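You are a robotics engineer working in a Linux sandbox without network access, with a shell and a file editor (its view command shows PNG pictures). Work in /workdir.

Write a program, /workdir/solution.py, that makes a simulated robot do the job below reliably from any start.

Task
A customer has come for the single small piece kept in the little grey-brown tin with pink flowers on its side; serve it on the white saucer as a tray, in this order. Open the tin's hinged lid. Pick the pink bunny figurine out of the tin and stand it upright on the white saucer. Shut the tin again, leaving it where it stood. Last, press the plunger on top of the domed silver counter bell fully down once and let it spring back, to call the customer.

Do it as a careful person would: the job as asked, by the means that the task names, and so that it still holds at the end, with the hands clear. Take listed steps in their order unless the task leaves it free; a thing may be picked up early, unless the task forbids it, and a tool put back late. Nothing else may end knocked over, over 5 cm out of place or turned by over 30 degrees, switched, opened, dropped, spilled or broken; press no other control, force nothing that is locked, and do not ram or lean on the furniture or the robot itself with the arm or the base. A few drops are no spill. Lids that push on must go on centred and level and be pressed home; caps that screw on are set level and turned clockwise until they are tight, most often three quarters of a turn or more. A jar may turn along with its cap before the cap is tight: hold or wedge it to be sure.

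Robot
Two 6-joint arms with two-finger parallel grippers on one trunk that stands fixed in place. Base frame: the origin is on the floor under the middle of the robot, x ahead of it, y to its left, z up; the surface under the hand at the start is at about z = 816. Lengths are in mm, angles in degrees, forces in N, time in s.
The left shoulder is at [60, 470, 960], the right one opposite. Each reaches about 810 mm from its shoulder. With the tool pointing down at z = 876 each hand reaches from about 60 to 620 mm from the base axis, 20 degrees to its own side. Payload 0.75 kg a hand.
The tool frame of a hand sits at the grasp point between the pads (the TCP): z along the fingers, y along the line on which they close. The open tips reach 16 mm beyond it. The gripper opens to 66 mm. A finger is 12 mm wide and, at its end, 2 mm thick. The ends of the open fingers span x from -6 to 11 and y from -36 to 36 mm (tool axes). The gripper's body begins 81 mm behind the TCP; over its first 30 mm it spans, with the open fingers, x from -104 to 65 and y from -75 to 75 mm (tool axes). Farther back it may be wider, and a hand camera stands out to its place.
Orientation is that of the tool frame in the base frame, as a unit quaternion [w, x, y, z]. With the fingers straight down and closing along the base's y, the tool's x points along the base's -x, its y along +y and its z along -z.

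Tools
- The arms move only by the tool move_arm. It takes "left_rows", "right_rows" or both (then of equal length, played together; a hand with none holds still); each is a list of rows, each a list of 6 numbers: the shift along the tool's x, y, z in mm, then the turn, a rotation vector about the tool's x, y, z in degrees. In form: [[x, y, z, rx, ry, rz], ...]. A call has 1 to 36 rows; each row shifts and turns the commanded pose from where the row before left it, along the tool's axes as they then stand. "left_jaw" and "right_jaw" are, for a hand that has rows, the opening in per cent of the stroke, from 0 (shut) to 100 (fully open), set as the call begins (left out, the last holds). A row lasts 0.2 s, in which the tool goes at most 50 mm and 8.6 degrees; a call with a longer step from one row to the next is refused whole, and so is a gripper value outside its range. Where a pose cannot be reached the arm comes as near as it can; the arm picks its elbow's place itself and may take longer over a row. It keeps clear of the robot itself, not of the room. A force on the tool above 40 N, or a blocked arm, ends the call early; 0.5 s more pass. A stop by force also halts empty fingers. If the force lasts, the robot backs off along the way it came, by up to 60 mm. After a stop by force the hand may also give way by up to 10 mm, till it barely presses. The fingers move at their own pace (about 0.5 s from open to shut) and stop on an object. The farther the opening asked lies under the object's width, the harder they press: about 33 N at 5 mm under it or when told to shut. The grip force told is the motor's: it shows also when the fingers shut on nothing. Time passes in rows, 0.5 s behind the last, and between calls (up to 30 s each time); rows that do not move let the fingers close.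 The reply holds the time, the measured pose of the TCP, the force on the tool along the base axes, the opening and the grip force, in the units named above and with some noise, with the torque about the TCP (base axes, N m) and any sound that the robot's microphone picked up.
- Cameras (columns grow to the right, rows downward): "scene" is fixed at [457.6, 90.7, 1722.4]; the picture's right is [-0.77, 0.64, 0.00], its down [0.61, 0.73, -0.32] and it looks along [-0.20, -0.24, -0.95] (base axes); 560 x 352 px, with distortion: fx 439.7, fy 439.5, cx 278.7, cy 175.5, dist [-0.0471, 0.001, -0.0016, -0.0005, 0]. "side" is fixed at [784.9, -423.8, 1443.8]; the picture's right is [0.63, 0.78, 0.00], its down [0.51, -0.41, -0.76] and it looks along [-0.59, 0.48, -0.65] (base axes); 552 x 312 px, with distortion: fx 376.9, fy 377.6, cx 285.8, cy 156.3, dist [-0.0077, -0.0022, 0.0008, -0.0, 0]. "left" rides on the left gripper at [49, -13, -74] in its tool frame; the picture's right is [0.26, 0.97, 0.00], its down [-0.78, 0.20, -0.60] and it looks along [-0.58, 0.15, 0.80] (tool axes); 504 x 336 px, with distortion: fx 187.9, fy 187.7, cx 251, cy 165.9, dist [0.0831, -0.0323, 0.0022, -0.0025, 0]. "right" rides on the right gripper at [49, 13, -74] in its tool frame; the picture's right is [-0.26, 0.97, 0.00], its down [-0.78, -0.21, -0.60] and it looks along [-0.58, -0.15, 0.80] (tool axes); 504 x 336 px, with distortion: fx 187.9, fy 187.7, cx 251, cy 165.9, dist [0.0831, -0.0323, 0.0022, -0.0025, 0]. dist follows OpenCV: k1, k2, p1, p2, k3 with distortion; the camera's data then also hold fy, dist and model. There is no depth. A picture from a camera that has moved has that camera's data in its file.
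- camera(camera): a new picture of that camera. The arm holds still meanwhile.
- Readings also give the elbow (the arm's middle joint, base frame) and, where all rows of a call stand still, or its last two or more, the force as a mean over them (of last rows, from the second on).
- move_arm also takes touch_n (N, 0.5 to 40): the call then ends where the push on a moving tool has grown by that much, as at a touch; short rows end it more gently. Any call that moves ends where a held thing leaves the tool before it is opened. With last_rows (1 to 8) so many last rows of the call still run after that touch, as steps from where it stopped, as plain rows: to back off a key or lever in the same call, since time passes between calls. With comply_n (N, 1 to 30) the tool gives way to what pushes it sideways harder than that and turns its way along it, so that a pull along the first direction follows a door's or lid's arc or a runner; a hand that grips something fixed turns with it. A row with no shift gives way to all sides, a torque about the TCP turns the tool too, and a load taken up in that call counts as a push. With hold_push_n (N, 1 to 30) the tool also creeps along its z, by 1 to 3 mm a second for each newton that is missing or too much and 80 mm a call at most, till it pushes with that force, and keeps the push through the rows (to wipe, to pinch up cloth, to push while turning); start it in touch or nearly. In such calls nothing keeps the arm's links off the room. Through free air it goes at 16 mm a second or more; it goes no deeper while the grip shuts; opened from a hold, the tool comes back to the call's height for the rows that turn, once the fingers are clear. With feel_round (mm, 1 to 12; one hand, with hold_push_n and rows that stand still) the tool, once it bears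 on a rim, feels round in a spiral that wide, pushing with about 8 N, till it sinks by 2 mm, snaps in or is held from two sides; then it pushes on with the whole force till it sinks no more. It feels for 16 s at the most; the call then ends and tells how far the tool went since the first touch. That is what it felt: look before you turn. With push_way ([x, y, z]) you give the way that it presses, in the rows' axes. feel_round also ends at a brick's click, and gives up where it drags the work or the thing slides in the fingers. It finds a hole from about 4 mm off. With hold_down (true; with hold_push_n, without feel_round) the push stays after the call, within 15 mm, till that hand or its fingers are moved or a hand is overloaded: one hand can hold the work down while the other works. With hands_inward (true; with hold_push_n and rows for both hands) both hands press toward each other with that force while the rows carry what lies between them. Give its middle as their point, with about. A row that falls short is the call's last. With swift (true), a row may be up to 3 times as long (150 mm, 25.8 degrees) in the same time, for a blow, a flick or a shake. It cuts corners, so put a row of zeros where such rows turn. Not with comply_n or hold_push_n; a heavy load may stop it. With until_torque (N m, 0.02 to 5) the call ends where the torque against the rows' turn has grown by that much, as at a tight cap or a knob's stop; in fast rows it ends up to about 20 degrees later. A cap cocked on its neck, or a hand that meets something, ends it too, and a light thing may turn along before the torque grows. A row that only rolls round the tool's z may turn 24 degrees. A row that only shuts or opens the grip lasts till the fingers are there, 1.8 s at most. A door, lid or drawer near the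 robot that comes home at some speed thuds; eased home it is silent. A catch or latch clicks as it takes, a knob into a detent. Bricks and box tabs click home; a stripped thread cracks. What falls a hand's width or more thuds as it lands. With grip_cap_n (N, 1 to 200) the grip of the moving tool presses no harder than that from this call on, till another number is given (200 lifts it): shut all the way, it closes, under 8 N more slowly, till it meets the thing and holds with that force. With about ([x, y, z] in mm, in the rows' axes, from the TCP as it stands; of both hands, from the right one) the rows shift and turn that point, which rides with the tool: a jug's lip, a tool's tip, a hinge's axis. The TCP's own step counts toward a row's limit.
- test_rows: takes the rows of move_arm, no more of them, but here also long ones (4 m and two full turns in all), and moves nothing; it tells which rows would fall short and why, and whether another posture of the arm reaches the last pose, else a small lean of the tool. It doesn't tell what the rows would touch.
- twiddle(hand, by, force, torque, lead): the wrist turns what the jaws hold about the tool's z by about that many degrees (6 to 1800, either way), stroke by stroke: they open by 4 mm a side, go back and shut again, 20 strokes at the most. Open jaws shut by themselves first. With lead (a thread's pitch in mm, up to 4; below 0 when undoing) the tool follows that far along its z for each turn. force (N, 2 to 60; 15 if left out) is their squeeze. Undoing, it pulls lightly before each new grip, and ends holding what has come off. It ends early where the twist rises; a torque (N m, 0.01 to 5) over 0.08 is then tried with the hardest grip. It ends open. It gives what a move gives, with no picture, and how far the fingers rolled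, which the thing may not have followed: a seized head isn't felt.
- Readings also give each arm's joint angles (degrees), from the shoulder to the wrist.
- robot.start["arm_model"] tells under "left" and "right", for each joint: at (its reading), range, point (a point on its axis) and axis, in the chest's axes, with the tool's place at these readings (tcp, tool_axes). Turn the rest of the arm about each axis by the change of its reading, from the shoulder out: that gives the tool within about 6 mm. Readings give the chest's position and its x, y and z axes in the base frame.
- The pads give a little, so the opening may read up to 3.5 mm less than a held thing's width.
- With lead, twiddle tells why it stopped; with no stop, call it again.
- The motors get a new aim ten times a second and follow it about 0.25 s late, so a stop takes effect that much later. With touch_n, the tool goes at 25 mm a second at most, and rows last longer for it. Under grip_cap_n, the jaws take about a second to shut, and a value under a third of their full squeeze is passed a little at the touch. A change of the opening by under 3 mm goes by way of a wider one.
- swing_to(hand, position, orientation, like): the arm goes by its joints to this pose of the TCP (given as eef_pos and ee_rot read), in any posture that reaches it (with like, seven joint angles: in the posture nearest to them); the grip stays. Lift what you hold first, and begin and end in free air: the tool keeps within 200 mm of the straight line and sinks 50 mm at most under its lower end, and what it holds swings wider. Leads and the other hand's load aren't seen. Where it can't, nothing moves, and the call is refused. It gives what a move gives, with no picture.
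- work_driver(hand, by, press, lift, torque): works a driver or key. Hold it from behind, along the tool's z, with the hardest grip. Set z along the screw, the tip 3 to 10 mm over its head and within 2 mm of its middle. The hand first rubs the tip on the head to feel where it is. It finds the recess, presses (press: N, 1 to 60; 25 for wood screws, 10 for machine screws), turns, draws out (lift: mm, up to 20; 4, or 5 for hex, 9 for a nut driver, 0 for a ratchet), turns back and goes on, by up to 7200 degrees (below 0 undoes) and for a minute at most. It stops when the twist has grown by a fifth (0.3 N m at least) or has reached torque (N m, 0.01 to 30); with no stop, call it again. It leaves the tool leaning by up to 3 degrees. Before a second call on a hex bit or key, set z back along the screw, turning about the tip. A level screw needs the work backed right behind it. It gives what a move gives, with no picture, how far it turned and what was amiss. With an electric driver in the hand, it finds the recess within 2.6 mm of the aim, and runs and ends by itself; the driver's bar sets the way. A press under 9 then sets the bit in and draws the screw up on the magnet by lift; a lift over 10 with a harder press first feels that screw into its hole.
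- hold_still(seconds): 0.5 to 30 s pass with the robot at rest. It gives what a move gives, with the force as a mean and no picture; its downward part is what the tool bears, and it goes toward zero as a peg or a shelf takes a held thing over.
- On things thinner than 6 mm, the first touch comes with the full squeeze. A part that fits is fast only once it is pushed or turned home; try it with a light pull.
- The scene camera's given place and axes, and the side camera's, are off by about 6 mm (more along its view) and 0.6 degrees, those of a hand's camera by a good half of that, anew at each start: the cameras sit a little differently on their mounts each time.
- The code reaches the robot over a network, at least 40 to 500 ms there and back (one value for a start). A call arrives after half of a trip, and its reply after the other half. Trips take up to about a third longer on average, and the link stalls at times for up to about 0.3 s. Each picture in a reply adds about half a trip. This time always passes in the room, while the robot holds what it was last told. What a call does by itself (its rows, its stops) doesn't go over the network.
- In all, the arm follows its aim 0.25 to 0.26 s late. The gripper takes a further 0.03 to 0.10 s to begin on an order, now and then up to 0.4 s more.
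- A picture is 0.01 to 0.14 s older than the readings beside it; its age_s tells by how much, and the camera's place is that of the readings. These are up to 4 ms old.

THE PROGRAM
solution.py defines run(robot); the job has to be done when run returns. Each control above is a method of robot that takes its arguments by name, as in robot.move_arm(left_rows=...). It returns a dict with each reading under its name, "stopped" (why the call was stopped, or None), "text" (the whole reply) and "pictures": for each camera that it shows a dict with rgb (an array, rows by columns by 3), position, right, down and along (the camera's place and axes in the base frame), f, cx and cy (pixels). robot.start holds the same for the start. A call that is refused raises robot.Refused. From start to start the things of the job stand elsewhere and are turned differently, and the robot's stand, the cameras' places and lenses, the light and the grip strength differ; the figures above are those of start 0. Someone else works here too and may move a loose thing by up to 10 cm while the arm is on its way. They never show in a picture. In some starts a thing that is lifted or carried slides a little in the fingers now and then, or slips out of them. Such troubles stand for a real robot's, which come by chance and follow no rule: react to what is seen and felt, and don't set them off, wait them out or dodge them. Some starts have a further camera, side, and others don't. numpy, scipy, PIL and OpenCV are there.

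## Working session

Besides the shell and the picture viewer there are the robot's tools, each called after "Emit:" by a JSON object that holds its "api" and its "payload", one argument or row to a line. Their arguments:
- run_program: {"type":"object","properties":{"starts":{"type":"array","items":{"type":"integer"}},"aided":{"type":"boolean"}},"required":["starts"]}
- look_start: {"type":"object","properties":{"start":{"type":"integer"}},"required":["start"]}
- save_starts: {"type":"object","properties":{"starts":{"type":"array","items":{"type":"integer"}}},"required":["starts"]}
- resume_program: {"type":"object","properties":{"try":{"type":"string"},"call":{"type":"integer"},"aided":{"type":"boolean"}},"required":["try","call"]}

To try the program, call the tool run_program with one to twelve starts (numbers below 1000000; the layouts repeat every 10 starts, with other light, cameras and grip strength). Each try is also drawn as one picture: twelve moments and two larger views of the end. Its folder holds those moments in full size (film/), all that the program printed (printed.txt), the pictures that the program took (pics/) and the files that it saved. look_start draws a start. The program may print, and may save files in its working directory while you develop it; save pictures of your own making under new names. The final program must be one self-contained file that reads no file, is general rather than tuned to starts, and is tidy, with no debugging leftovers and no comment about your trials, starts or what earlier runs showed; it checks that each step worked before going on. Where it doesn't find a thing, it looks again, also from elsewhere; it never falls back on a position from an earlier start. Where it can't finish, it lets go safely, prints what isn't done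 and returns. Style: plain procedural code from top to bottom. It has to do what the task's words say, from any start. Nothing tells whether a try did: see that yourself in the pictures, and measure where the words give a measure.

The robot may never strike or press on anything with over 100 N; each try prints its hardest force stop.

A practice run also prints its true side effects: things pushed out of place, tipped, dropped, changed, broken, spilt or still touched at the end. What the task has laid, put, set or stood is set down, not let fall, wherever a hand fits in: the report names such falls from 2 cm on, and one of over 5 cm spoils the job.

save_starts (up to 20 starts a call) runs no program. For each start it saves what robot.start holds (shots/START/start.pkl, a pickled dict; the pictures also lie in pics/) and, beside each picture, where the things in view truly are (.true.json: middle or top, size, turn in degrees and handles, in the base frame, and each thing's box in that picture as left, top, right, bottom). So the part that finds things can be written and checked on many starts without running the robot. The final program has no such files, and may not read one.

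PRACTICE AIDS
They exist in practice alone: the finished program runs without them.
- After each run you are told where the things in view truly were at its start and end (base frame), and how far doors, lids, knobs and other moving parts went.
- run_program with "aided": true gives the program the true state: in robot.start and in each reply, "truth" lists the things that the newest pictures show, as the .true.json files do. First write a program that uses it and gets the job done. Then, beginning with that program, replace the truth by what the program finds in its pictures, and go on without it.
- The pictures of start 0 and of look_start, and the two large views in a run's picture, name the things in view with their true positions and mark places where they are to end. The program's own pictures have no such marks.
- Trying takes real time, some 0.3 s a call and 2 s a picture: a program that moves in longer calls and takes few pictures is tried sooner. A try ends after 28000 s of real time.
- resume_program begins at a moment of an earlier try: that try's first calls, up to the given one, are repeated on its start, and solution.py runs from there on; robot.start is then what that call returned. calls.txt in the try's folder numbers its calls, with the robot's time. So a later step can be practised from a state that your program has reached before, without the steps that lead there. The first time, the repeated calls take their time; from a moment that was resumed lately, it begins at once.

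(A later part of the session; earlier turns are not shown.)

```bash
cd /workdir; cat parts/00_head.py parts/05_shapes.py parts/60_bell.py
```

```text
"""Serves the bunny figurine from the floral tin on the saucer, shuts the tin and rings the counter bell."""
import cv2
import numpy as np
from scipy.spatial.transform import Rotation

X, Y, Z = np.eye(3)
DOWN = np.diag([-1.0, 1.0, -1.0])


class Trouble(Exception):
    """A step has gone wrong, but may be tried again."""


class Impasse(Trouble):
    """A step cannot be done at all."""


# ---------------------------------------------------------------- geometry

def turn(axis, degrees=1.0):
    return Rotation.from_rotvec(np.asarray(axis, float) * degrees, degrees=True).as_matrix()


def turn_vector(R):
    return Rotation.from_matrix(R).as_rotvec(degrees=True)


def length(v):
    return float(np.linalg.norm(v))


def unit(vectors):
    return vectors / np.linalg.norm(vectors, axis=-1, keepdims=True)


def ramp(value, zero, one):
    return np.clip((value - zero) / (one - zero), 0, 1)


def pitched(degrees):
    """The fingers closing along y and pointing so far from straight down toward x."""
    return turn(Y, -degrees) @ DOWN


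# ---------------------------------------------------------------- the shapes of the things
# A pose is [x, y, z of the foot's middle, tilt about x, tilt about y, turn, the lid's angle].
# The x axis of the tin and of the bunny points to the back.
# An edge is a row of five vectors: a point, the step to the next one, the way to its lighter side,
# and the normals of the two faces that meet in it.

TABLE = 816.0
TIN_HALF = np.array([19.6, 52.1])
TIN_FLOOR, TIN_RIM, TIN_TOP, TIN_WALL = 4.0, 60.0, 71.2, 1.6
HINGE = np.array([20.4, 0.0, 59.1])
LID_SHUT, LID_AJAR, LID_OPEN = 2.5, 24.0, 89.0      # degrees up to which it is shut, from which it is ajar and open
SAUCER_RADII, SAUCER_HEIGHTS = (30.0, 75.2, 76.0), (6.0, 19.0, 0.0)
PLUNGER_TOP, PLUNGER_TRAVEL = 60.0, 6.0
BUNNY_PARTS = np.array([    # ellipsoids: middle, radii, tilt about x and y
    [0.0, 0.0, 9.9, 12.9, 12.8, 13.3, 0.0, 0.0],            # belly
    [0.0, 0.0, 23.7, 8.8, 9.8, 11.4, 0.0, 0.0],             # chest
    [-0.9, 0.0, 44.4, 10.0, 11.6, 10.5, 0.0, 0.0],          # head
    [-8.8, 0.0, 41.6, 4.9, 4.6, 4.8, 0.0, 0.0],             # snout
    [-14.0, 0.0, 20.9, 4.8, 5.4, 6.3, 0.0, 0.0],            # paws
    [0.2, 13.6, 37.8, 4.7, 2.5, 13.7, 11.6, 0.0],           # ears
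    [0.2, -13.6, 37.8, 4.7, 2.5, 13.7, -11.6, 0.0],
    [-8.2, 6.2, 26.2, 3.1, 3.4, 11.8, -33.3, 54.5],         # arms
    [-8.2, -6.2, 26.2, 3.1, 3.4, 11.8, 33.3, 54.5]])
BUNNY_MIDDLE, BUNNY_HEAD = np.array([0.0, 0.0, 27.0]), np.array([0.0, 0.0, 42.0])
BUNNY_COLOUR = np.array([0.16, 0.11, 0.05])         # against the counter: log red over green, green over blue, brightness


def frame(pose):
    return pose[:3], turn([pose[3], pose[4], 0]) @ turn(Z, pose[5])


def pose_of(origin, R):
    tilt = turn_vector(righting(R).T)
    return np.r_[origin, tilt[:2], turn_vector(righting(R) @ R)[2], 0]


def righting(R):
    """The least turn that makes the z axis of R point up."""
    axis = np.cross(R[:, 2], Z)
    return turn(axis / (length(axis) + 1e-12), np.degrees(np.arctan2(length(axis), R[2, 2])))


def point_of(pose, point):
    origin, R = frame(pose)
    return origin + R @ point


def seen_from(pose, points):
    origin, R = frame(pose)
    return (points - origin) @ R


def placed(edges, origin, R):
    edges = edges @ R.T
    edges[:, 0] += origin
    return edges


def stretch(a, b, lighter, faces=(Z, -Z), spacing=4.0):
    """Edges along a straight line; with opposite faces they show from every side."""
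    count = max(1, round(length(b - a) / spacing))
    step = (b - a) / count
    return [[a + step * (i + 0.5), step, lighter, *faces] for i in range(count)]


def sides(half, chamfer):
    """Start, end and outward normal of each side of a rectangle with cut corners."""
    (a, b), c = half, chamfer
    corners = np.array([[a, c - b, 0], [a, b - c, 0], [a - c, b, 0], [c - a, b, 0]])
    corners = np.vstack([corners, -corners])
    return [(p, q, np.cross(q - p, Z) / length(q - p)) for p, q in zip(corners, np.roll(corners, -1, 0))]


def case(low, high, hinged=None):
    """The outer edges of a piece of the tin, but for the one at the back at the height `hinged`."""
    edges, walls = [], sides(TIN_HALF, 3.2)
    for (a, b, out), (_, _, before) in zip(walls, walls[-1:] + walls):
        edges += stretch(a + low * Z, a + high * Z, out + before, (out, before))
        for height, face in ((low, -Z), (high, Z)):
            if height != hinged or out[0] < 0.5:
                edges += stretch(a + height * Z, b + height * Z, out + face, (out, face))
    return edges


def lip(inset, height, lighter):
    """The edge at which the tin's front borders on its dark inside."""
    middle = np.array([inset - TIN_HALF[0], 0, height])
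    return stretch(middle - 46 * Y, middle + 46 * Y, lighter)


def ring(radius, height, lighter, slope=None):
    """A level circle, lighter outside (1) or inside (-1); with a slope it is the foot of a wall that may hide it."""
    edges = []
    for angle in np.linspace(0, 360, round(radius * 1.5), endpoint=False):
        out = turn(Z, angle) @ X
        faces = (Z, -Z) if slope is None else (out + slope * Z, -Z)
        edges.append([radius * out + height * Z, 4.2 * np.cross(Z, out), lighter * out, *faces])
    return edges


SHUT_EDGES = np.array(case(0.9, TIN_TOP))
BODY_EDGES = np.array(case(0.9, TIN_RIM, TIN_RIM) + lip(TIN_WALL, TIN_RIM, -X - 0.5 * Z))
LID_EDGES = np.array(case(TIN_RIM + 0.7, TIN_TOP, TIN_RIM + 0.7) + lip(0.4, TIN_RIM + 0.7, Z))
SAUCER_EDGES = np.array(ring(SAUCER_RADII[1], SAUCER_HEIGHTS[1], -1))
BELL_EDGES = np.array(ring(43.7, 0.0, 1, 0.25) + ring(37.5, 15.8, -1, 0.25))
BUNNY_AXES = np.array([turn([part[6], part[7], 0]) * part[3:6] for part in BUNNY_PARTS])


def open_tin_shape(pose, eye):
    """Edges, and the boxes (origin, axes, foot, top) that may hide them."""
    origin, R = frame(pose)
    swung = R @ turn(Y, pose[6])
    lid = origin + R @ HINGE - swung @ HINGE, swung
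    return (np.vstack([placed(BODY_EDGES, origin, R), placed(LID_EDGES, *lid)]),
            [(origin, R, 0, TIN_RIM), (*lid, TIN_RIM + 1, TIN_TOP)])


def bunny_shape(pose, eye, lighter=1):
    """The outlines of the bunny's parts as seen from the eye; they do not show where they overlap another part."""
    origin, R = frame(pose)
    eye, shrink = (eye - origin) @ R, np.linalg.inv(BUNNY_AXES)
    eyes = np.einsum('kij,kj->ki', shrink, eye - BUNNY_PARTS[:, :3])[:, None]
    distances = np.linalg.norm(eyes, axis=2, keepdims=True)
    first = unit(np.cross(eyes, [0.3, 0.9, 0.1]))
    angles = np.linspace(0, 2 * np.pi, 28, endpoint=False)[:, None]
    outward = np.cos(angles) * first + np.sin(angles) * np.cross(unit(eyes), first)
    rim = eyes / distances ** 2 + outward * np.sqrt(1 - 1 / distances ** 2)
    points = (BUNNY_PARTS[:, None, :3] + rim @ BUNNY_AXES.transpose(0, 2, 1)).reshape(-1, 3)
    steps = (np.cross(unit(eyes), outward) @ BUNNY_AXES.transpose(0, 2, 1)).reshape(-1, 3) * angles[1]
    rays = unit((points - eye) @ shrink.transpose(0, 2, 1))
    covered = (np.linalg.norm(np.cross(rays, eyes), axis=2) < 0.999).any(0)
    facing = unit(eye - points)
    edges = np.stack([points, steps, lighter * unit(rim @ shrink).reshape(-1, 3), facing,
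                      np.where(covered[:, None], facing, -facing)], 1)
    return placed(edges, origin, R), []


def rigid(edges):
    return lambda pose, eye: (placed(edges, *frame(pose)), [])


# `likeness` rates the step in log brightness and log warmth from an edge's darker side to its lighter one.
TIN = {'name': 'tin', 'shape': rigid(SHUT_EDGES), 'margin': 6.0,
       'likeness': lambda light, warm: ramp(light, 0.0, 0.15) * ramp(-warm, 0.03, 0.12) * ramp(-warm, 0.7, 0.45)}
SAUCER = {'name': 'saucer', 'shape': rigid(SAUCER_EDGES), 'margin': 8.0,
          'likeness': lambda light, warm: ramp(light, 0.03, 0.14) * ramp(np.abs(warm), 0.25, 0.12)}
BELL = {'name': 'bell', 'shape': rigid(BELL_EDGES), 'margin': 3.5,
        'likeness': lambda light, warm: ramp(light, 0.15, 0.6) * ramp(np.abs(warm), 0.5, 0.25)}
BUNNY = {'shape': bunny_shape, 'margin': 2.0, 'likeness': lambda light, warm: ramp(-warm, 0.08, 0.22)}
BUNNY_IN_TIN = {'shape': lambda pose, eye: bunny_shape(pose, eye, -1), 'margin': 2.0,
                'likeness': lambda light, warm: ramp(light, 0.1, 0.4)}


def model_at(thing, lid):
    return dict(thing, shape=open_tin_shape) if lid > LID_SHUT else thing


# ---------------------------------------------------------------- the bell

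def ring_bell(world):
    """Presses the plunger; once the bell has sounded it is not pressed again, whatever goes wrong after that."""
    if world['rung']:
        return True
    arm = find(world, BELL)
    R = leaned(arm, world['bell'][:3] + (PLUNGER_TOP + 50) * Z, DOWN, TIP_MIDDLE)[1]
    for up, speed in ((40, 20), (14, 10)):
        go(arm, world['bell'][:3] + (PLUNGER_TOP + up) * Z - R @ TIP_MIDDLE, R, speed, gap=3)
        look(world, arm, BELL)
    top = world['bell'][:3] + PLUNGER_TOP * Z - R @ TIP_MIDDLE
    go(arm, top + 7 * Z, R, 4, within=1.5)
    hand_view(arm)  # DEV
    arm['clicked'] = False
    try:
        go(arm, top - (PLUNGER_TRAVEL + 4) * Z, R, 4)
        world['rung'] = feel_down(arm, 6) and abs(top[2] - arm['p'][2] - PLUNGER_TRAVEL) < 3
        print('pressed', (top - arm['p']).round(1), world['rung'], arm['clicked'])  # DEV
    finally:
        world['rung'] |= arm['clicked']
    hand_view(arm)  # DEV
    go(arm, top + 35 * Z, R, 10)
    if not world['rung']:
        raise Trouble('the plunger did not go down')
    return True


# ---------------------------------------------------------------- the job
# Each step looks how things stand and does what is next; it gives True once it finds its part of the job done.

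STEPS = ((open_tin, 'opening the tin'), (serve_bunny, 'standing the bunny on the saucer'),
         (shut_tin, 'shutting the tin'), (ring_bell, 'ringing the bell'))


def back_off(world):
    """Frees the hands that do not carry the bunny from whatever they are at, and lifts them clear."""
    for arm in world['arms']:
        if arm['load'] is None:
            let_go(arm, np.clip(arm['gap'] + 14 * (arm['squeeze'] > 3), 0, STROKE))
            if arm['p'][2] < SAFE_HEIGHT - 20:
                go(arm, *leaned(arm, arm['p'] - 40 * arm['R'][:, 2], arm['R']), 8)
                rise(arm)


def attempt(world, action):
    try:
        action(world)
    except (Trouble, world['robot'].Refused) as trouble:
        print(f'Trouble: {trouble}.')


def persist(world, step):
    """Goes on with a step till it is done, cannot be done, or has gone wrong too often; tells whether it is done."""
    troubles = 0
    for _ in range(16):
        try:
            if step(world):
                return True
        except (Trouble, world['robot'].Refused) as trouble:
            print(f'Trouble: {trouble}.')
            attempt(world, back_off)
            troubles += 1
            if troubles == 8 or isinstance(trouble, Impasse):
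                break
    return False


def leave_bunny_on_counter(world):
    set_down(world, holder(world), bare_spot(world))


def leave_bunny_here(world):
    arm = holder(world)
    feel_down(arm, arm['p'][2] - TABLE)
    release_bunny(world, arm)


def run(robot):
    world = {'robot': robot, 'arms': [make_arm(robot, 'left'), make_arm(robot, 'right')], 'bunny': None, 'rung': False}
    view = next(fixed_views(world))
    for thing in (TIN, SAUCER, BELL):
        world[thing['name']] = survey(view, thing)
    for number, (step, _) in enumerate(STEPS):
        print('==', step.__name__)  # DEV
        if not persist(world, step):
            print('Not done:', ', '.join(words for _, words in STEPS[number:]) + '.')
            break
    for action in (leave_bunny_on_counter, leave_bunny_here):
        if holder(world) is not None:
            attempt(world, action)
    attempt(world, park_both)
```

```bash
cd /workdir; cat parts/10_motion.py parts/20_vision.py parts/25_look.py
```

```text
# ---------------------------------------------------------------- moving the arms

JOINTS = [0, 1, 3, 4, 5, 6]                                 # the readings that belong to joints which turn
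HAND_LENGTH = 200.0                                         # from the wrist to the grasp point
EASY_REACH, REACH, FULL_REACH = 565.0, 580.0, 598.0         # of the wrist; near the full one, friction reads as a great force
PLAY = np.array([0.15, 0.35, 0.35, 0.13, 0.18, 0.15])       # degrees by which friction makes a joint trail its command
PLAY_BY_REACH = np.array([0, 0.0015, 0, 0, 0, 0])           # and by how much more for each mm that the arm reaches out
OFFSET_SPREAD = np.array([2.0, 1.5, 2.0, 4.0, 3.0, 3.5])    # degrees by which a joint may lie from its reading
TIP_FRONT = np.array([10.0, 0.0, 16.0])                     # points midway between the fingers, in the tool's axes
TIP_MIDDLE = np.array([3.0, 0.0, 16.0])
FINGER_BACK = np.array([-4.5, 0.0, 9.0])
WRIST = np.array([0.0, 0.0, -HAND_LENGTH])
STROKE = 66.0


def make_arm(robot, name):
    model = robot.start['arm_model'][name]
    chest, origin = np.array(robot.start['chest axes']).T, np.array(robot.start['chest position'])
    arm = {'robot': robot, 'name': name, 'side': 1 if name == 'left' else -1,
           'at': np.array(model['at'])[JOINTS], 'range': np.array(model['range'])[JOINTS],
           'points': np.array(model['point'])[JOINTS] @ chest.T + origin,
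           'axes': unit(np.array(model['axis'])[JOINTS] @ chest.T),
           'tcp': chest @ model['tcp'] + origin,
           'tool': Rotation.from_matrix(chest @ np.array(model['tool_axes']).T).as_matrix(),
           'slack': np.zeros(6), 'offset': np.zeros(6), 'calibrated': False, 'load': None, 'clicked': False}
    take_readings(arm, robot.start)
    picture = robot.start['pictures'][name]
    arm['camera_axes'] = arm['R'].T @ camera_axes(picture)
    arm['camera_told'] = arm['camera_place'] = arm['R'].T @ (picture['position'] - arm['p'])
    sway = forward(arm, arm['q'])[2][:3] / 8
    arm['information'] = np.diag(1 / OFFSET_SPREAD ** 2) + sway.T @ sway
    return arm


def forward(arm, q):
    """Place, axes and Jacobian of the tool at these joint angles."""
    R, t, points, axes = np.eye(3), np.zeros(3), [], []
    turns = Rotation.from_rotvec(arm['axes'] * (q - arm['at'])[:, None], degrees=True).as_matrix()
    for point, axis, Q in zip(arm['points'], arm['axes'], turns):
        points.append(R @ point + t)
        axes.append(R @ axis)
        t, R = t + R @ (point - Q @ point), R @ Q
    p = R @ arm['tcp'] + t
    return p, R @ arm['tool'], np.vstack([np.radians(np.cross(axes, p - np.array(points))).T, np.transpose(axes)])


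def inverse(arm, p, R, q):
    """The joint angles near q that give this pose."""
    for _ in range(40):
        p1, R1, jacobian = forward(arm, q)
        miss = np.r_[p - p1, turn_vector(R @ R1.T)]
        if length(miss) < 0.01:
            return q
        step = np.linalg.lstsq(jacobian, miss, rcond=None)[0]
        q = q + step * min(1.0, 15 / np.abs(step).max())
    raise Trouble(f"the {arm['name']} arm does not reach {np.round(p)}")


def posture(arm, p, R):
    """The joint angles for this pose with the elbow up and the wrist bent down, as at the start."""
    q, first = arm['at'], arm['tcp'] + arm['tool'] @ WRIST
    for share in (0.25, 0.5, 0.75, 1):
        turned = turn(turn_vector(righting(-R).T), share) @ DOWN if share < 1 else R
        q = inverse(arm, first + share * (p + R @ WRIST - first) - turned @ WRIST, turned, q)
    return (q + 180) % 360 - 180


def within_limits(arm, q, spare):
    """Whether the joints are clear of their ends, and the wrist is bent enough to turn every way."""
    return bool(np.all((q > arm['range'][:, 0] + spare) & (q < arm['range'][:, 1] - spare))) and q[4] > 5 + 3 * spare


def stretch_of(arm, p, R):
    return length(p + R @ WRIST - arm['points'][1])


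def reaches(arm, p, R, reach=REACH):
    try:
        return stretch_of(arm, p, R) <= reach and within_limits(arm, posture(arm, p, R) - arm['offset'], 5)
    except Trouble:
        return False


def leaned(arm, point, R, held=np.zeros(3)):
    """The pose that puts the tool's point `held` at this point, leaning from R no more than the reach asks."""
    axis = unit(np.cross(point - arm['points'][1], Z))
    for reach in (EASY_REACH, FULL_REACH):
        for lean in sorted(range(-40, 62, 2), key=abs):
            tilted = turn(axis, lean) @ R
            if tilted[2, 2] < -0.3 and reaches(arm, point - tilted @ held, tilted, reach):
                return point - tilted @ held, tilted
    raise Trouble(f"the {arm['name']} arm does not reach {np.round(point)}")


def update_pose(arm):
    """Where the tool truly is: the joints' readings plus the offsets that the hand's pictures have shown."""
    arm['p'], arm['R'], _ = forward(arm, arm['q'] + arm['offset'])


def take_readings(arm, reply):
    name = arm['name']
    w, x, y, z = reply[name + '_ee_rot']
    arm['q'] = inverse(arm, np.array(reply[name + '_eef_pos']), Rotation.from_quat([x, y, z, w]).as_matrix(),
                       np.array(reply[name + '_joint angles'])[JOINTS])
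    update_pose(arm)
    arm['gap'], arm['squeeze'] = reply[name + '_finger_gap'], reply[name + '_gripper_force']
    arm['force'] = np.array(reply[name + '_ft_force'])
    arm['clicked'] |= 'click' in reply.get('text', '')
    if arm['gap'] < 15:
        arm['load'] = None


def follow(arm, poses, gap, rest, **options):
    """Leads the tool through the poses in one call, taking up each joint's play in the way that it turns.

    The slack, from -1 to 1, tells where in its play a joint's command lies.
    """
    play = PLAY + PLAY_BY_REACH * length((arm['p'] + arm['R'] @ WRIST - arm['points'][1])[:2])
    q, turned_at, slack, rows = arm['q'], arm['q'], arm['slack'], []
    p0, R0, _ = forward(arm, q + slack * play)
    for p, R in poses:
        goal = inverse(arm, p, R, q + arm['offset']) - arm['offset']
        if not within_limits(arm, goal, 0):
            raise Trouble(f"the {arm['name']} arm has no good posture for {np.round(p)}")
        turning = np.abs(goal - q) > 0.07
        turned_at = np.where(turning & ((goal - q) * slack < 0), q, turned_at)
        slack, q = np.where(turning, np.sign(goal - q), slack), np.where(turning, goal, q)
        p1, R1, _ = forward(arm, q + slack * play)
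        rows.append([float(v) for v in (*(R0.T @ (p1 - p0)), *turn_vector(R0.T @ R1))])
        p0, R0 = p1, R1
    options[arm['name'] + '_rows'] = rows + [[0.0] * 6] * rest
    if gap is not None:
        options[arm['name'] + '_jaw'] = 100 * float(gap) / STROKE
    reply = arm['robot'].move_arm(**options)
    take_readings(arm, reply)
    arm['goal'] = q  # DEV
    dragged = (np.abs(slack) == 1) & ((arm['q'] - turned_at) * slack > 0.3)
    arm['slack'] = np.where(dragged, slack, np.clip(slack + (q - arm['q']) / play, -1, 1))
    return reply


def lead(arm, poses, gap=None, rest=1, **options):
    """Follows any number of poses.

    It gives up if the arm is stopped, but goes on a few times where the arm is so stretched that friction may do that.
    """
    loaded, stops = arm['load'] is not None, 0
    while True:
        reply, passed = follow(arm, poses[:34], gap, rest, **options), 34
        if loaded and arm['load'] is None:
            raise Trouble('the bunny slipped out of the fingers')
        if reply['stopped'] or 'out of reach' in reply['text']:
            arm['slack'], stops = np.zeros(6), stops + 1
            if not (poses and reply['stopped'] and stops < 4 and stretch_of(arm, arm['p'], arm['R']) > EASY_REACH):
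                raise Trouble(f"the {arm['name']} arm was stopped: {reply['stopped'] or 'out of reach'}")
            passed = np.argmin([length(p - arm['p']) + length(turn_vector(R @ arm['R'].T)) for p, R in poses[:34]])
        poses = poses[passed:]
        if not poses:
            return


def line(arm, p, R, speed):
    """Poses that take the tool straight to its place, at most `speed` mm a row and eased at both ends.

    Where the wrist would get out of reach on the way, the line bends toward the shoulder.
    """
    now, goal, shoulder = arm['q'] + arm['offset'], posture(arm, p, R), arm['points'][1]
    reach = max(EASY_REACH, stretch_of(arm, arm['p'], arm['R']), stretch_of(arm, p, R))
    span = max(length(p - arm['p']), length(turn_vector(R @ arm['R'].T)) * 6, np.abs(goal - now)[3:].max() * 5)
    count = int(max(1, np.ceil(1.6 * span / speed), np.ceil(np.sqrt(span) * 0.8)))
    poses = []
    for share in (1 - np.cos(np.pi * np.arange(1, count + 1) / count)) / 2:
        place, turned = arm['p'] + share * (p - arm['p']), forward(arm, now + share * (goal - now))[1]
        wrist = place + turned @ WRIST - shoulder
        beyond = max(0, 1 - np.sqrt(reach ** 2 - wrist[2] ** 2) / length(wrist[:2]))
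        poses.append((place - beyond * wrist * [1, 1, 0], turned))
    return poses


def go(arm, p, R, speed=30, within=np.inf, gap=None):
    """Moves to a pose, and corrects till the tool is within so many mm of it."""
    lead(arm, line(arm, p, R, speed), gap)
    for _ in range(4):
        if length(arm['p'] - p) < within:
            break
        lead(arm, line(arm, p, R, speed))


def grip(arm, force):
    lead(arm, [], 0, 4, grip_cap_n=force)


def let_go(arm, gap):
    arm['load'] = None
    lead(arm, [], gap, 4)
    lead(arm, [], gap, 1, grip_cap_n=200)


def feel_down(arm, depth, step=2.5):
    """Lowers the tool a step at a time, by `depth` at most; tells whether something held it up."""
    p, R = arm['p'], arm['R']
    for _ in range(int(depth / step) + 3):
        before = arm['p'][2]
        lead(arm, [(np.r_[p[:2], before - step * share], R) for share in (0.5, 1)])
        if before - arm['p'][2] < 0.6 * step and arm['force'][2] > 9:
            return True
        if arm['p'][2] < p[2] - depth:
            break
    return False

# ---------------------------------------------------------------- finding shapes in pictures

def camera_axes(picture):
    return Rotation.from_matrix(np.column_stack([picture['right'], picture['down'], picture['along']])).as_matrix()


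def make_view(picture):
    rgb = cv2.GaussianBlur(np.asarray(picture['rgb'], np.float32), (0, 0), 0.8) + 4
    return {'picture': picture, 'rgb': rgb, 'R': camera_axes(picture), 't': np.array(picture['position'], float),
            'tone': np.dstack([np.log(rgb.mean(2)), np.log(rgb[..., 0] / rgb[..., 2])]),
            'free': np.pad(np.ones(np.array(rgb.shape[:2]) - 6, bool), 3)}


def project(view, local):
    """Pixels of points that are given in the camera's own axes."""
    picture = view['picture']
    k1, k2, p1, p2, k3 = picture.get('dist', np.zeros(5))
    x, y, depth = np.moveaxis(local, -1, 0)
    depth = np.maximum(depth, np.hypot(x, y) / 1.8 + 1e-6)
    x, y = x / depth, y / depth
    r2 = x * x + y * y
    swell = 1 + r2 * (k1 + r2 * (k2 + r2 * k3))
    return np.stack([picture['cx'] + picture['f'] * (x * swell + 2 * p1 * x * y + p2 * (r2 + 2 * x * x)),
                     picture['cy'] + picture.get('fy', picture['f']) * (y * swell + 2 * p2 * x * y + p1 * (r2 + 2 * y * y))], -1)


def pixels_of(view, points):
    return project(view, (points - view['t']) @ view['R'])


def covered_by(view, pixels):
    """The mask of the picture's part that lies between these pixels."""
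    mask = np.zeros(view['free'].shape, np.uint8)
    return cv2.fillConvexPoly(mask, cv2.convexHull(pixels.astype(np.int32)), 1)


def pixel_values(image, pixels):
    columns = np.clip(np.rint(pixels[..., 0]).astype(int), 0, image.shape[1] - 1)
    return image[np.clip(np.rint(pixels[..., 1]).astype(int), 0, image.shape[0] - 1), columns]


def showing(points, edges, boxes, eye):
    """Which of the edges at these points stand out as seen from the eye."""
    rays = eye - points
    shows = (rays * edges[:, 3]).sum(-1) * (rays * edges[:, 4]).sum(-1) < 0
    for origin, R, foot, top in boxes:
        start, way = (edges[:, 0] - origin) @ R, rays @ R + 1e-9
        near, far = (np.r_[1 - TIN_HALF, foot + 0.7] - start) / way, (np.r_[TIN_HALF - 1, top - 0.7] - start) / way
        shows &= np.maximum(np.minimum(near, far).max(-1), 0) > np.maximum(near, far).min(-1)
    return shows


def search(view, thing, poses, radius, step):
    """Tries the poses at the places of a grid round them; gives the best pose and its score from 0 to 1."""
    ticks = np.arange(-(radius // step), radius // step + 1) * step
    shifts = np.array([[x, y, 0] for x in ticks for y in ticks if np.hypot(x, y) <= radius])
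    best = (poses[0], 0.0)
    for pose in poses:
        edges, boxes = thing['shape'](pose, view['t'])
        edges = edges[::1 + len(edges) // 90]
        place, edge = np.nonzero(showing(edges[:, 0] + shifts[:, None], edges, boxes, view['t']))
        rays = edges[edge, 0] + shifts[place] - view['t']
        across = np.cross(edges[edge, 1], rays)
        sizes = np.linalg.norm(across, axis=1) + 1e-9
        across *= (np.sign((across * edges[edge, 2]).sum(1)) * thing['margin'] / sizes)[:, None]
        sizes /= np.linalg.norm(rays, axis=1)
        light, dark = (project(view, (rays + way * across) @ view['R']) for way in (1, -1))
        seen = pixel_values(view['free'], light) & pixel_values(view['free'], dark)
        likeness = thing['likeness'](*(pixel_values(view['tone'], light) - pixel_values(view['tone'], dark)).T)
        alike, in_view, whole = (np.bincount(place, sizes * part, len(shifts)) for part in (likeness * seen, seen, 1))
        scores = alike / np.maximum(in_view, 0.7 * whole + 1)
        if scores.max() > best[1]:
            top = (scores > scores.max() - 0.02) & (np.linalg.norm(shifts - shifts[scores.argmax()], axis=1) < 15)
            best = (pose + np.r_[shifts[top].mean(0), 0, 0, 0, 0], float(scores.max()))
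    return best


def nearest_steps(view, pixels, normals, reach):
    """For each pixel, how far along its normal the likeliest step in colour lies, and how clear that is."""
    offsets = np.arange(-2 * reach - 1, 2 * reach + 1.1, 0.25)
    spots = (pixels[:, None] + normals[:, None] * offsets[:, None]).astype(np.float32)
    colours = cv2.remap(view['rgb'], spots, None, cv2.INTER_LINEAR, borderMode=cv2.BORDER_REPLICATE)
    steps, offsets = (colours[:, 8:] - colours[:, :-8]) / colours.mean((1, 2), keepdims=True), offsets[4:-4]
    light, warm = steps.mean(2), 2 * (steps[..., 0] - steps[..., 2])
    strength, rightness = np.hypot(light, warm), np.where(light > warm, 1.0, 0.4)
    best = (rightness * np.minimum(strength, 0.25 + 0.1 * strength) * np.exp(-(offsets / reach) ** 2 / 4)).argmax(1)
    return offsets[best], (rightness * ramp(strength, 0.02, 0.09))[np.arange(len(best)), best]


def fit_edges(view, scene, start, expected, information):
    """Adjusts the numbers of scene(numbers) -> (edges, boxes, camera axes, camera place) to the picture.

    Gives the numbers, their information matrix, and the share of the edges in view that the picture bears out.
    """
    def shown_at(numbers, use, part=1, amount=0.0):
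        edges, _, R, t = scene(numbers)
        return project(view, (edges[use, 0] + amount * edges[use, part] - t) @ R)

    numbers, total, support = np.array(start, float), information, 0.0
    for reach in (7, 7, 4, 4, 2.5, 2.5, 1.5, 1.5):
        edges, boxes, R, t = scene(numbers)
        use = showing(edges[:, 0], edges, boxes, t) & pixel_values(view['free'], project(view, (edges[:, 0] - t) @ R))
        if use.sum() < 15:
            return numbers, information, 0.0
        pixels = shown_at(numbers, use)
        along, lighter = (10 * (shown_at(numbers, use, part, 0.1) - pixels) for part in (1, 2))
        spans = np.linalg.norm(along, axis=1) + 1e-9
        normals = along[:, ::-1] * [1, -1] / spans[:, None]
        normals *= np.sign((normals * lighter).sum(1))[:, None]
        misses, clearness = nearest_steps(view, pixels, normals, reach)
        slopes = np.column_stack([((shown_at(numbers + 0.01 * way, use) - pixels) * normals).sum(1) * 100
                                  for way in np.eye(len(numbers))])
        sizes, change = np.minimum(spans / 4, 1), np.zeros(len(numbers))
        for tolerance in (0.8, 0.4, 0.3, 0.3):
            weights = sizes * clearness / (1 + ((misses - slopes @ change) / (tolerance * reach)) ** 2) / (0.6 * reach) ** 2
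            total = information + slopes.T @ (slopes * weights[:, None])
            change = np.linalg.solve(total, slopes.T @ (weights * misses) + information @ (expected - numbers))
        numbers += change
        support = (sizes * clearness * (np.abs(misses - slopes @ change) < 1.2)).sum() / sizes.sum()
    return numbers, total, float(support)


# ---------------------------------------------------------------- looking with a hand's camera

def finger_corners(gap, side, back):
    """The tip's two corners and the points so far behind them along the finger's edges, in the tool's axes."""
    front, rear = np.array([9.7, gap / 2 + 0.15, 16]), np.array([-0.5, gap / 2, 16])
    corners = [front + back * np.array([0.18, 0.5, -1]), front, rear, rear + back * np.array([-0.37, 0.1, -1])]
    return np.array(corners) * [1, side, 1]


def calibrate(arm, view):
    """Finds from the fingertips' outline where the camera truly sits on the hand."""
    edges = []
    for side in (1, -1):
        a, b, c, d = finger_corners(arm['gap'], side, 22)
        edges += stretch(a, b, X, spacing=2) + stretch(b, c, Z, spacing=2) + stretch(c, d, -X, spacing=2)
    edges, told = np.array(edges), arm['camera_told']
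    fits = [fit_edges(view, lambda place: (edges, [], arm['camera_axes'], place), told + [x, y, 0], told, np.eye(3) / 16)
            for x in (0, -4, 4) for y in (0, -4, 4)]
    place, _, support = max(fits, key=lambda fit: fit[2])
    if support > 0.75:
        arm['camera_place'], arm['calibrated'] = place, True


def hand_camera(arm, offset):
    p, R, _ = forward(arm, arm['q'] + offset)
    return R @ arm['camera_axes'], p + R @ arm['camera_place']


def held_pose(arm):
    return pose_of(arm['p'] + arm['R'] @ arm['load'][0], arm['R'] @ arm['load'][1])


def hand_view(arm):
    """A new picture from the hand, with its fingers and what they hold blanked out."""
    view = arm['view'] = make_view(arm['robot'].camera(camera=arm['name'])['pictures'][arm['name']])
    R = view['R'] @ arm['camera_axes'].T
    arm['q'] = inverse(arm, view['t'] - R @ arm['camera_told'], R, arm['q'])
    update_pose(arm)
    if not arm['calibrated'] and arm['load'] is None:
        calibrate(arm, view)
    for side in (1, -1):
        knuckle = (np.array([[20, 40, -32], [10, 90, -40]]) + arm['gap'] / 2 * Y) * [1, side, 1]
        points = np.vstack([finger_corners(arm['gap'], side, 20), finger_corners(arm['gap'], side, 40),
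                            finger_corners(arm['gap'], side, 70)[3:], knuckle])
        finger = covered_by(view, project(view, (points - arm['camera_place']) @ arm['camera_axes']))
        view['free'] &= cv2.dilate(finger, np.ones((9, 9), np.uint8)) == 0
    view['R'], view['t'] = hand_camera(arm, arm['offset'])
    view['between fingers'] = view['free'].copy()
    if arm['load'] is not None:
        outline = bunny_shape(held_pose(arm), view['t'])[0][:, 0]
        view['free'] &= cv2.dilate(covered_by(view, pixels_of(view, outline)), np.ones((15, 15), np.uint8)) == 0
    return view


def gapes(view, tin):
    """Whether the tin's front is in view and shows a dark gap under the lid."""
    spots = np.array([[point_of(tin, [-TIN_HALF[0], y, z]) for y in range(-40, 41, 5)] for z in TIN_RIM + np.arange(-6, 7)])
    light = np.median(pixel_values(view['tone'], pixels_of(view, spots))[..., 0], 1)
    return seen_from(tin, view['t'])[0] < -70 and light.min() < light[0] - 0.45


def fit_thing(arm, view, thing, pose, lid_spread, resting):
    """Fits the thing's pose and the arm's joint offsets to a picture; gives the pose, the offsets, their spread, the support."""
    shape = model_at(thing, pose[6])['shape']
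    spread = np.array([15, 15, *((0.7, 0.3, 0.3) if resting else (5, 5, 5)), 10, lid_spread])
    information = np.diag(np.r_[np.zeros(6), 1 / spread ** 2])
    information[:6, :6] = arm['information']
    expected = np.r_[arm['offset'], pose[:2], TABLE, 0, 0, pose[5:]]
    numbers, total, support = fit_edges(view, lambda n: (*shape(n[6:], view['t']), *hand_camera(arm, n[:6])),
                                        np.r_[arm['offset'], pose], expected, information)
    surprise = (numbers - expected) @ information @ (numbers - expected)
    support -= 0.01 * max(0, surprise - 12) + 0.02 * max(0, -3 - numbers[12], numbers[12] - 103)
    R, t = hand_camera(arm, numbers[:6])
    if thing is TIN and numbers[12] <= LID_SHUT and gapes(dict(view, R=R, t=t), numbers[6:]):
        support -= 0.25
    return numbers[6:], numbers[:6], np.linalg.inv(total)[:6, :6], support


def locate(arm, view, thing, pose, widely=False, resting=True):
    """The thing's pose in this view, sought near the given pose or also farther round; None if it is not there."""
    def fits_from(start):
        held = fit_thing(arm, view, thing, start, 0.2, resting)
        return [held] + [fit_thing(arm, view, thing, s, 8, resting) for s in (start, held[0]) if start[6] > LID_SHUT]

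    def merit(fit):
        return fit[3] - 0.0005 * abs(fit[0][6] - pose[6]) - 0.0003 * length(fit[0][:2] - pose[:2])

    best = max(fits_from(pose), key=merit)
    lids = (0, 8, 20, 35, 55, 75, 98) if thing is TIN and widely else (pose[6],)
    for enough, radius, step, turns in ((0.96, 24, 4, (-6, 0, 6)), (0.85, 140, 6, range(-45, 46, 15)))[:1 + widely]:
        for lid in lids if best[3] < enough else ():
            poses = [np.r_[pose[:2], TABLE, 0, 0, pose[5] + t, lid] for t in (turns if thing is TIN else [0])]
            best = max([best] + fits_from(search(view, model_at(thing, lid), poses, radius, step)[0]), key=merit)
    found, offset, spread, support = best
    print('   seen', thing['name'], np.round(found, 1), 'support %.2f' % support, 'offset', np.round(offset, 1))  # DEV
    if support < 0.7:
        return None
    arm['offset'], arm['information'] = offset, np.linalg.inv(spread + 0.1 ** 2 * np.eye(6))
    update_pose(arm)
    view['R'], view['t'] = hand_camera(arm, offset)
    return found
```

```bash
cd /workdir; cat parts/30_find.py parts/40_lid.py parts/dev.py; cat lg2.sh sm.py show.py rp.py
```

```text
# ---------------------------------------------------------------- getting to the things
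# The world is a dict of the robot, its arms, and the pose at which each thing was last seen.

SAFE_HEIGHT = TABLE + 160
LOOKOUTS = [np.array([x, y, TABLE, 0, 0, 0, 0.0]) for x in (400, 530) for y in (0, -190, 190, -370, 370)]


def on_thing(pose, point, R, held):
    """The tool's pose that has axes R and its point `held` at `point`, both given in the thing's axes."""
    origin, axes = frame(pose)
    return origin + axes @ (point - R @ held), axes @ R


def free_gap(arm):
    return STROKE if arm['load'] is None else None


def rise(arm):
    if arm['p'][2] < SAFE_HEIGHT - 20:
        go(arm, *leaned(arm, np.r_[arm['p'][:2], SAFE_HEIGHT], arm['R']), speed=15)


def park(arm):
    place = np.array([270, 480 * arm['side'], TABLE + 240])
    if arm['load'] is None and length(arm['p'] - place) > 40:
        rise(arm)
        go(arm, place, DOWN, gap=STROKE)


def park_both(world):
    for arm in world['arms']:
        park(arm)


def take_turn(world, arm):
    """Gets the other arm out of this one's way."""
    for other in world['arms']:
        if other is not arm:
            park(other)
    return arm


def choose(world, task, leans, poses, at_hand):
    """The arm that reaches poses(arm, lean) with the least lean, and that lean; the arm that is at hand is favoured."""
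    choices = sorted(((lean, arm) for lean in leans for arm in world['arms']), key=lambda c: c[0] - 8 * (c[1] is at_hand))
    for reach in (REACH, (REACH + FULL_REACH) / 2, FULL_REACH):
        for lean, arm in choices:
            if all(reaches(arm, *pose, reach) for pose in poses(arm, lean)):
                return arm, lean
    raise Trouble(f'no arm reaches {task}')


def nearer_arm(world, pose):
    return world['arms'][0 if pose[1] > -20 else 1]


def holder(world):
    return next((arm for arm in world['arms'] if arm['load'] is not None), None)


def view_from(arm, point, heading=0.0):
    """A view of this point from above and in front."""
    rise(arm)
    go(arm, *leaned(arm, point, turn(Z, heading) @ pitched(22), np.array([10, 0, 125])), gap=free_gap(arm))
    return hand_view(arm)


def fixed_views(world):
    park_both(world)
    for camera in ('scene', 'side'):
        if camera in world['robot'].start['pictures']:
            yield make_view(world['robot'].camera(camera=camera)['pictures'][camera])


def survey(view, thing, lid=0.0):
    """The likeliest pose of the thing in a view of the whole counter."""
    rough, fine = (range(-90, 90, 15), range(-12, 13, 4)) if thing is TIN else ([0], [0])
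    thing = model_at(thing, lid)
    pose, _ = search(view, thing, [np.array([450, 0, TABLE, 0, 0, t, lid]) for t in rough], 460, thing['margin'] * 1.2)
    return search(view, thing, [pose + [0, 0, 0, 0, 0, t, 0] for t in fine], 10, 2)[0]


def guesses(world, thing):
    last = world[thing['name']]
    yield last
    for view in fixed_views(world):
        yield survey(view, thing, last[6])
    for lookout in LOOKOUTS:
        yield np.r_[lookout[:6], last[6]]


def find(world, thing, arm=None):
    """Seeks a thing with a hand's camera: where it was, where the fixed cameras suggest, then all over the counter.

    Gives the arm, whose newest view has the thing in the middle.
    """
    for guess in guesses(world, thing):
        looking = take_turn(world, arm or nearer_arm(world, guess))
        for _ in range(3):
            if not can_view(looking, guess):
                break
            view = view_from(looking, guess[:3] + 40 * Z, np.clip(guess[5], -40, 40))
            pose = locate(looking, view, thing, guess, widely=True)
            if pose is None:
                break
            if length(pose[:2] - guess[:2]) < 30:
                world[thing['name']] = pose
                return looking
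            guess = pose
    raise Impasse(f"the {thing['name']} is not to be found")


def find_tin_for(world, plan):
    """Finds the tin with the arm that plan(world, arm at hand) -> (arm, lean) picks for it; gives the arm and its lean."""
    try:
        arm = plan(world, None)[0]
    except Trouble:
        arm = None
    arm = find(world, TIN, arm)
    planned = plan(world, arm)[0]
    return plan(world, arm if planned is arm else find(world, TIN, planned))


def can_view(arm, pose):
    return 150 < length(pose[:2] - arm['points'][1][:2]) < FULL_REACH + HAND_LENGTH and pose[0] > 150


def look(world, arm, thing, within=15):
    """Looks again at a thing that the hand is about to work on, and notes its pose."""
    before = world[thing['name']]
    pose = locate(arm, hand_view(arm), thing, before)
    if pose is None:
        raise Trouble(f"the {thing['name']} is not where it was")
    world[thing['name']] = pose
    if length(pose[:2] - before[:2]) > within:
        raise Trouble(f"the {thing['name']} has been moved")
    return pose


# ---------------------------------------------------------------- the lid

def round_hinge(point, degrees):
    return HINGE + turn(Y, degrees) @ (point - HINGE)


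def astride(arm, lean):
    """The fingers closing across the tin, the hand leaning over the tin's end that is nearer to the arm."""
    return turn(X, -lean * arm['side']) @ turn(Z, -90 * arm['side']) @ DOWN


def pinch_pose(arm, tin, lean, lid, back=0.0):
    point = np.array([0, 25 * arm['side'], TIN_RIM + 4 + back]) - back * 0.5 * astride(arm, lean)[:, 2]
    return on_thing(tin, round_hinge(point, lid), turn(Y, lid) @ astride(arm, lean), TIP_FRONT)


def lift_angle(lean):
    return max(30, 42 - 0.7 * (lean - 40))


def plan_pinch(world, at_hand):
    def poses(arm, lean):
        return [pinch_pose(arm, world['tin'], lean, *stage) for stage in ((0, 55), (lift_angle(lean), 22))]

    return choose(world, 'the lid', range(40, 63, 2), poses, at_hand)


def lift_lid(world, arm, lean):
    """Pinches the lid and lifts it far enough for a finger to get under its edge."""
    tin, angle = world['tin'], lift_angle(lean)
    for back, speed, within in ((55, 30, 25), (18, 12, 12), (4, 6, 8)):
        go(arm, *pinch_pose(arm, tin, lean, tin[6], back), speed, gap=STROKE)
        tin = look(world, arm, TIN, within)
    go(arm, *pinch_pose(arm, tin, lean, tin[6]), 6, within=1.5)
    grip(arm, 12)
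    if not 35 < arm['gap'] < 45:
        raise Trouble('the fingers missed the lid')
    first = [pinch_pose(arm, tin, lean, lid) for lid in np.linspace(tin[6], tin[6] + 12, 9)]
    lead(arm, first[1:])
    lifted = locate(arm, hand_view(arm), TIN, tin + [0, 0, 0, 0, 0, 0, 12], resting=False)
    if lifted is None or length(lifted[3:5]) > 6:
        lead(arm, first[::-1])
        raise Trouble('the tin came up with its lid')
    lead(arm, [pinch_pose(arm, tin, lean, lid) for lid in np.linspace(tin[6] + 12, angle, 16)[1:]])
    world['tin'] = np.r_[tin[:6], angle]
    let_go(arm, 58)
    go(arm, *pinch_pose(arm, tin, lean, angle, 22), 10)


def push_pose(tin, lid, clear=0.0):
    edge = round_hinge(np.array([-TIN_HALF[0], 0, TIN_RIM + 0.7]), lid)
    return on_thing(tin, edge + clear * np.array([-0.85, 0, 0.3]), pitched(45), FINGER_BACK)


def push_lid_open(world, arm):
    """Swings the lid back with the backs of the fingers under its front edge."""
    go(arm, *push_pose(world['tin'], world['tin'][6], 50), gap=46)
    tin = look(world, arm, TIN)
    go(arm, *push_pose(tin, tin[6], 10), 8, within=2.5)
    lead(arm, [push_pose(tin, lid) for lid in np.linspace(tin[6], 97, 24)])
    world['tin'] = np.r_[tin[:6], 96]
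    go(arm, *push_pose(tin, 97, 35), 10)


def open_tin(world):
    arm, lean = find_tin_for(world, plan_pinch)
    if world['tin'][6] > LID_OPEN:
        return True
    if world['tin'][6] > LID_AJAR:
        push_lid_open(world, arm)
    else:
        lift_lid(world, arm, lean)
    return False


def shut_pose(arm, tin, lean, lid, up=0.0):
    """The tip of the far finger on the lid's top; beyond a right angle it stands off behind the lid."""
    point = round_hinge(np.array([-9, 0, TIN_TOP]), min(lid, 90)) + 0.55 * max(0, lid - 90) * X + up * Z
    return on_thing(tin, point - 25 * X, astride(arm, lean), TIP_FRONT)


def plan_shutting(world, at_hand):
    return choose(world, 'behind the lid', range(36, 63, 2), lambda arm, lean: [shut_pose(arm, world['tin'], lean, 130, 45)], at_hand)


def shut_tin(world):
    arm, lean = find_tin_for(world, plan_shutting)
    if world['tin'][6] <= LID_SHUT:
        return True
    behind = world['tin'][6] + 30
    go(arm, *shut_pose(arm, world['tin'], lean, behind, 45), gap=50)
    tin = look(world, arm, TIN, 20)
    go(arm, *shut_pose(arm, tin, lean, behind), 8, within=3)
    lead(arm, [shut_pose(arm, tin, lean, lid) for lid in np.r_[np.arange(behind, 12, -4), np.arange(12, -6, -1.2)]])
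    world['tin'] = np.r_[tin[:6], 0]
    go(arm, *shut_pose(arm, tin, lean, 0, 35), 10)
    return False

import pickle, builtins, traceback
LOG = open('log.txt', 'w')
def print(*a):
    builtins.print(*a, file=LOG, flush=True)
    if str(a[0]).startswith(('Trouble', 'Not done')): builtins.print(str(CALLS[0]), ' '.join(map(str, a))[:150])
np.set_printoptions(suppress=True, precision=1, linewidth=200)
CALLS = [0]
class Logged:
    def __init__(s, robot):
        s.robot = robot; s.start = robot.start; s.Refused = robot.Refused; s.T = {}; s.n = 0
    def camera(s, camera):
        r = s.robot.camera(camera=camera); s.n += 1; CALLS[0] = s.n
        for t in r.get('truth', []): s.T[t['name']] = t
        t = s.T; f = lambda k: '%d,%d,%d' % tuple(t[k]['centre']) + ('' if k in ('saucer', 'counter bell') else '/%s/%s' % (t[k].get('yaw'), t[k].get('tilt'))) if k in t else None
        print(s.n, 'PIC', camera, *(('lid', t.get('floral tin lid', {}).get('now'), 'tin', f('floral tin'), 'bunny', f('pink bunny figurine'), 'saucer', f('saucer'), 'bell', f('counter bell'), t.get('bell plunger', {}).get('now')) if t else ()))
        return r
    def move_arm(s, **k):
        r = s.robot.move_arm(**k); s.n += 1; CALLS[0] = s.n; h = 'left' if 'left_rows' in k else 'right'
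        extra = [l for l in r['text'].split('\n') if not any(l.startswith(x) for x in ('time', 'left_', 'right_', 'chest', 'left joints', 'right joints', 'stopped'))]
        print(s.n, h[0], 't%.0f' % r['time'], len(k[h+'_rows']), np.array(r[h+'_eef_pos']), 'F', np.array(r[h+'_ft_force']).round(), 'gap', r[h+'_finger_gap'], r[h+'_gripper_force'], r['stopped'] or '', extra or '')
        return r
    def __getattr__(s, k): return getattr(s.robot, k)
_hand_view = hand_view
VIEWS = []
def hand_view(arm):
    v = _hand_view(arm); VIEWS.append({'n': arm['robot'].n, 'arm': {k: np.copy(x) if isinstance(x, np.ndarray) else x for k, x in arm.items() if k not in ('robot', 'view')}, 'picture': v['picture'], 'free': v['free'], 'truth': dict(arm['robot'].T), 'fits': [], 'world': {k: x for k, x in WORLD[0].items() if k not in ('robot', 'arms')}}); return v
WORLD = [{}]
_persist = persist
def persist(world, step):
    WORLD[0] = world; return _persist(world, step)
_locate = locate
def locate(arm, view, thing, pose, *a, **k):
    p = _locate(arm, view, thing, pose, *a, **k); VIEWS[-1]['fits'].append((thing['name'], None, pose, p, view['R'], view['t'], k)); return p
_fit_bunny = fit_bunny
def fit_bunny(view, model, starts, spread):
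    r = _fit_bunny(view, model, starts, spread); VIEWS[-1]['fits'].append(('bunny', False, r[0], r[0] if r[1] > .75 else None, view['R'], view['t'], r[1])); return r
_follow = follow
def follow(arm, poses, gap, rest, **k):
    q0 = arm['q'].copy(); r = _follow(arm, poses, gap, rest, **k)
    if len(poses): print('      miss', arm['p'] - poses[-1][0], 'joints', (arm['q'] - arm['goal']), 'moved', arm['q'] - q0)
    return r
_run = run
def run(robot):
    try: _run(Logged(robot))
    finally: pickle.dump(VIEWS, open('views.pkl', 'wb'))
#!/bin/bash
# lg2.sh run start from to : events only
awk -v a=$3 -v b=$4 '/^[0-9]+ /{n=$1} n>=a&&n<=b' runs/$1_start$2/log.txt | grep -v 'miss \|seen ' | sed 's/lid [^ ]* tin [^ ]* //; s/ bell .*//; s/  */ /g; s/\[(.*//; s/; the commanded.*//' | awk '/PIC/{k=$0; sub(/^[0-9]+ /,"",k); if(k==l) next; l=k; print; next} /^[0-9]+ [rl] /{g=$0; sub(/.*gap /,"",g); split(g,q," "); if((q[1]-lg)^2>4||/stopped|heard/){print}; lg=q[1]; next} {print}' | cut -c1-150
import sys,re,glob
import numpy as np
# sm.py run : one short summary for each start of a run
for d in sorted(glob.glob(f'runs/{sys.argv[1]}*_start*'),key=lambda d:int(d.split('start')[1])):
    n=0; out=[]; last={}; sup={}; maxF=0; t=0
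    for l in open(d+'/log.txt'):
        m=re.match(r'(\d+) ',l)
        if m: n=int(m.group(1))
        if l.startswith('=='): out.append(f'|{l.split()[1][:4]}@{n}')
        if l.startswith(('Trouble','Not done')): out.append(f'<{n} {l.strip()[9:60]}>')
        m=re.match(r'\d+ [lr] t(\d+)',l)
        if m: t=int(m.group(1))
        m=re.search(r'seen (\w+) .*support (\S+)',l)
        if m: sup[m.group(1)]=min(sup.get(m.group(1),9),float(m.group(2)))
        m=re.search(r'bunny in tin .*support (\S+)',l)
        if m: sup['in']=min(sup.get('in',9),float(m.group(1)))
        m=re.search(r'held \[(.*)\] -> \[(.*)\] support (\S+)',l)
        if m:
            a,b=(np.array(m.group(i).split(),float) for i in (1,2)); sup['held']=min(sup.get('held',9),float(m.group(3)))
            if np.abs(a-b)[:5].max()>4: out.append(f'held{n}:{(b-a)[:5].round().astype(int).tolist()}'.replace(' ',''))
        m=re.search(r'bunny at \(.*\], (\S+)\) \(.*\], (\S+)\)',l)
        if m and float(m.group(1))-float(m.group(2))<0.03: out.append(f'at{n}:{m.group(1)}/{m.group(2)}')
        if l.startswith('pressed'): out.append(re.sub(' +',' ',l.strip()))
        if 'heard' in l and 'click' in l: out.append('click')
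        if ' PIC ' in l and ' lid ' in l:
            w=('lid '+l.split(' lid ',1)[1]).split(); D=dict(zip(w[0::2],w[1::2]))
            for k in ('tin','saucer','bell','bunny'):
                if D.get(k,'None')!='None':
                    p=np.array(D[k].split('/')[0].split(','),float); tilt=float(D[k].split('/')[2]) if '/' in D[k] and D[k].split('/')[2]!='None' else 0
                    if k=='bunny':
                        if tilt>12: out.append(f'bunny{n}:{D[k]}') if last.get('bt')!=D[k] else 0; last['bt']=D[k]
                        continue
                    if k in last and (np.linalg.norm(p-last[k])>3.5 or tilt>2): out.append(f'{k}{n}:{(p-last[k]).astype(int).tolist()}/{tilt:.0f}'.replace(' ','')); last[k]=p
                    last.setdefault(k,p)
    print(d.split('start')[1],f't{t} n{n}',' '.join(out),' '.join(f'{k}{v:.2f}' for k,v in sup.items()))
from sim import *
# show.py run_dir [numbers] : overlays of the logged hand views
d=glob.glob('runs/'+sys.argv[1].replace(':','*_start')+('' if ':' in sys.argv[1] else '*'))[0]; V=pickle.load(open(d+'/views.pkl','rb')); sel=sys.argv[2] if len(sys.argv)>2 else '0-9999'
want=set()
for r in sel.split(','): a,b=(r.split('-')*2)[:2]; want|=set(range(int(a),int(b)+1))
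sc=float(sys.argv[3]) if len(sys.argv)>3 else 1; cols=int(sys.argv[4]) if len(sys.argv)>4 else 4
ims=[];L=[]
for v in V:
    if v['n'] in want:
        im=cv2.resize(np.asarray(v['picture']['rgb'])[...,::-1],None,fx=sc,fy=sc,interpolation=cv2.INTER_CUBIC)
        for name,lid,g,p,R,t,k in v['fits']:
            th=model_at({'tin':TIN,'saucer':SAUCER,'bell':BELL,'bunny':BUNNY}[name],(g if p is None else p)[6])
            overlay(dict(picture=v['picture'],R=R,t=t),th,g if p is None else p,sc,(0,0,255) if p is None else (0,255,0),im)
        ims.append(im[:int(250*sc),int(50*sc):int(450*sc)]); L.append(str(v['n']))
tile(ims,os.environ.get('OUT','viz/a.png'),cols,1,L)
from sim import *
def views(run,start): return pickle.load(open(glob.glob(f'runs/{run}*_start{start}')[0]+'/views.pkl','rb'))
def revive(v):
    arm={k:(np.copy(x) if isinstance(x,np.ndarray) else x) for k,x in v['arm'].items()}
    view=make_view(v['picture']); view['free']=v['free']; view['R'],view['t']=hand_camera(arm,arm['offset']); return arm,view
```

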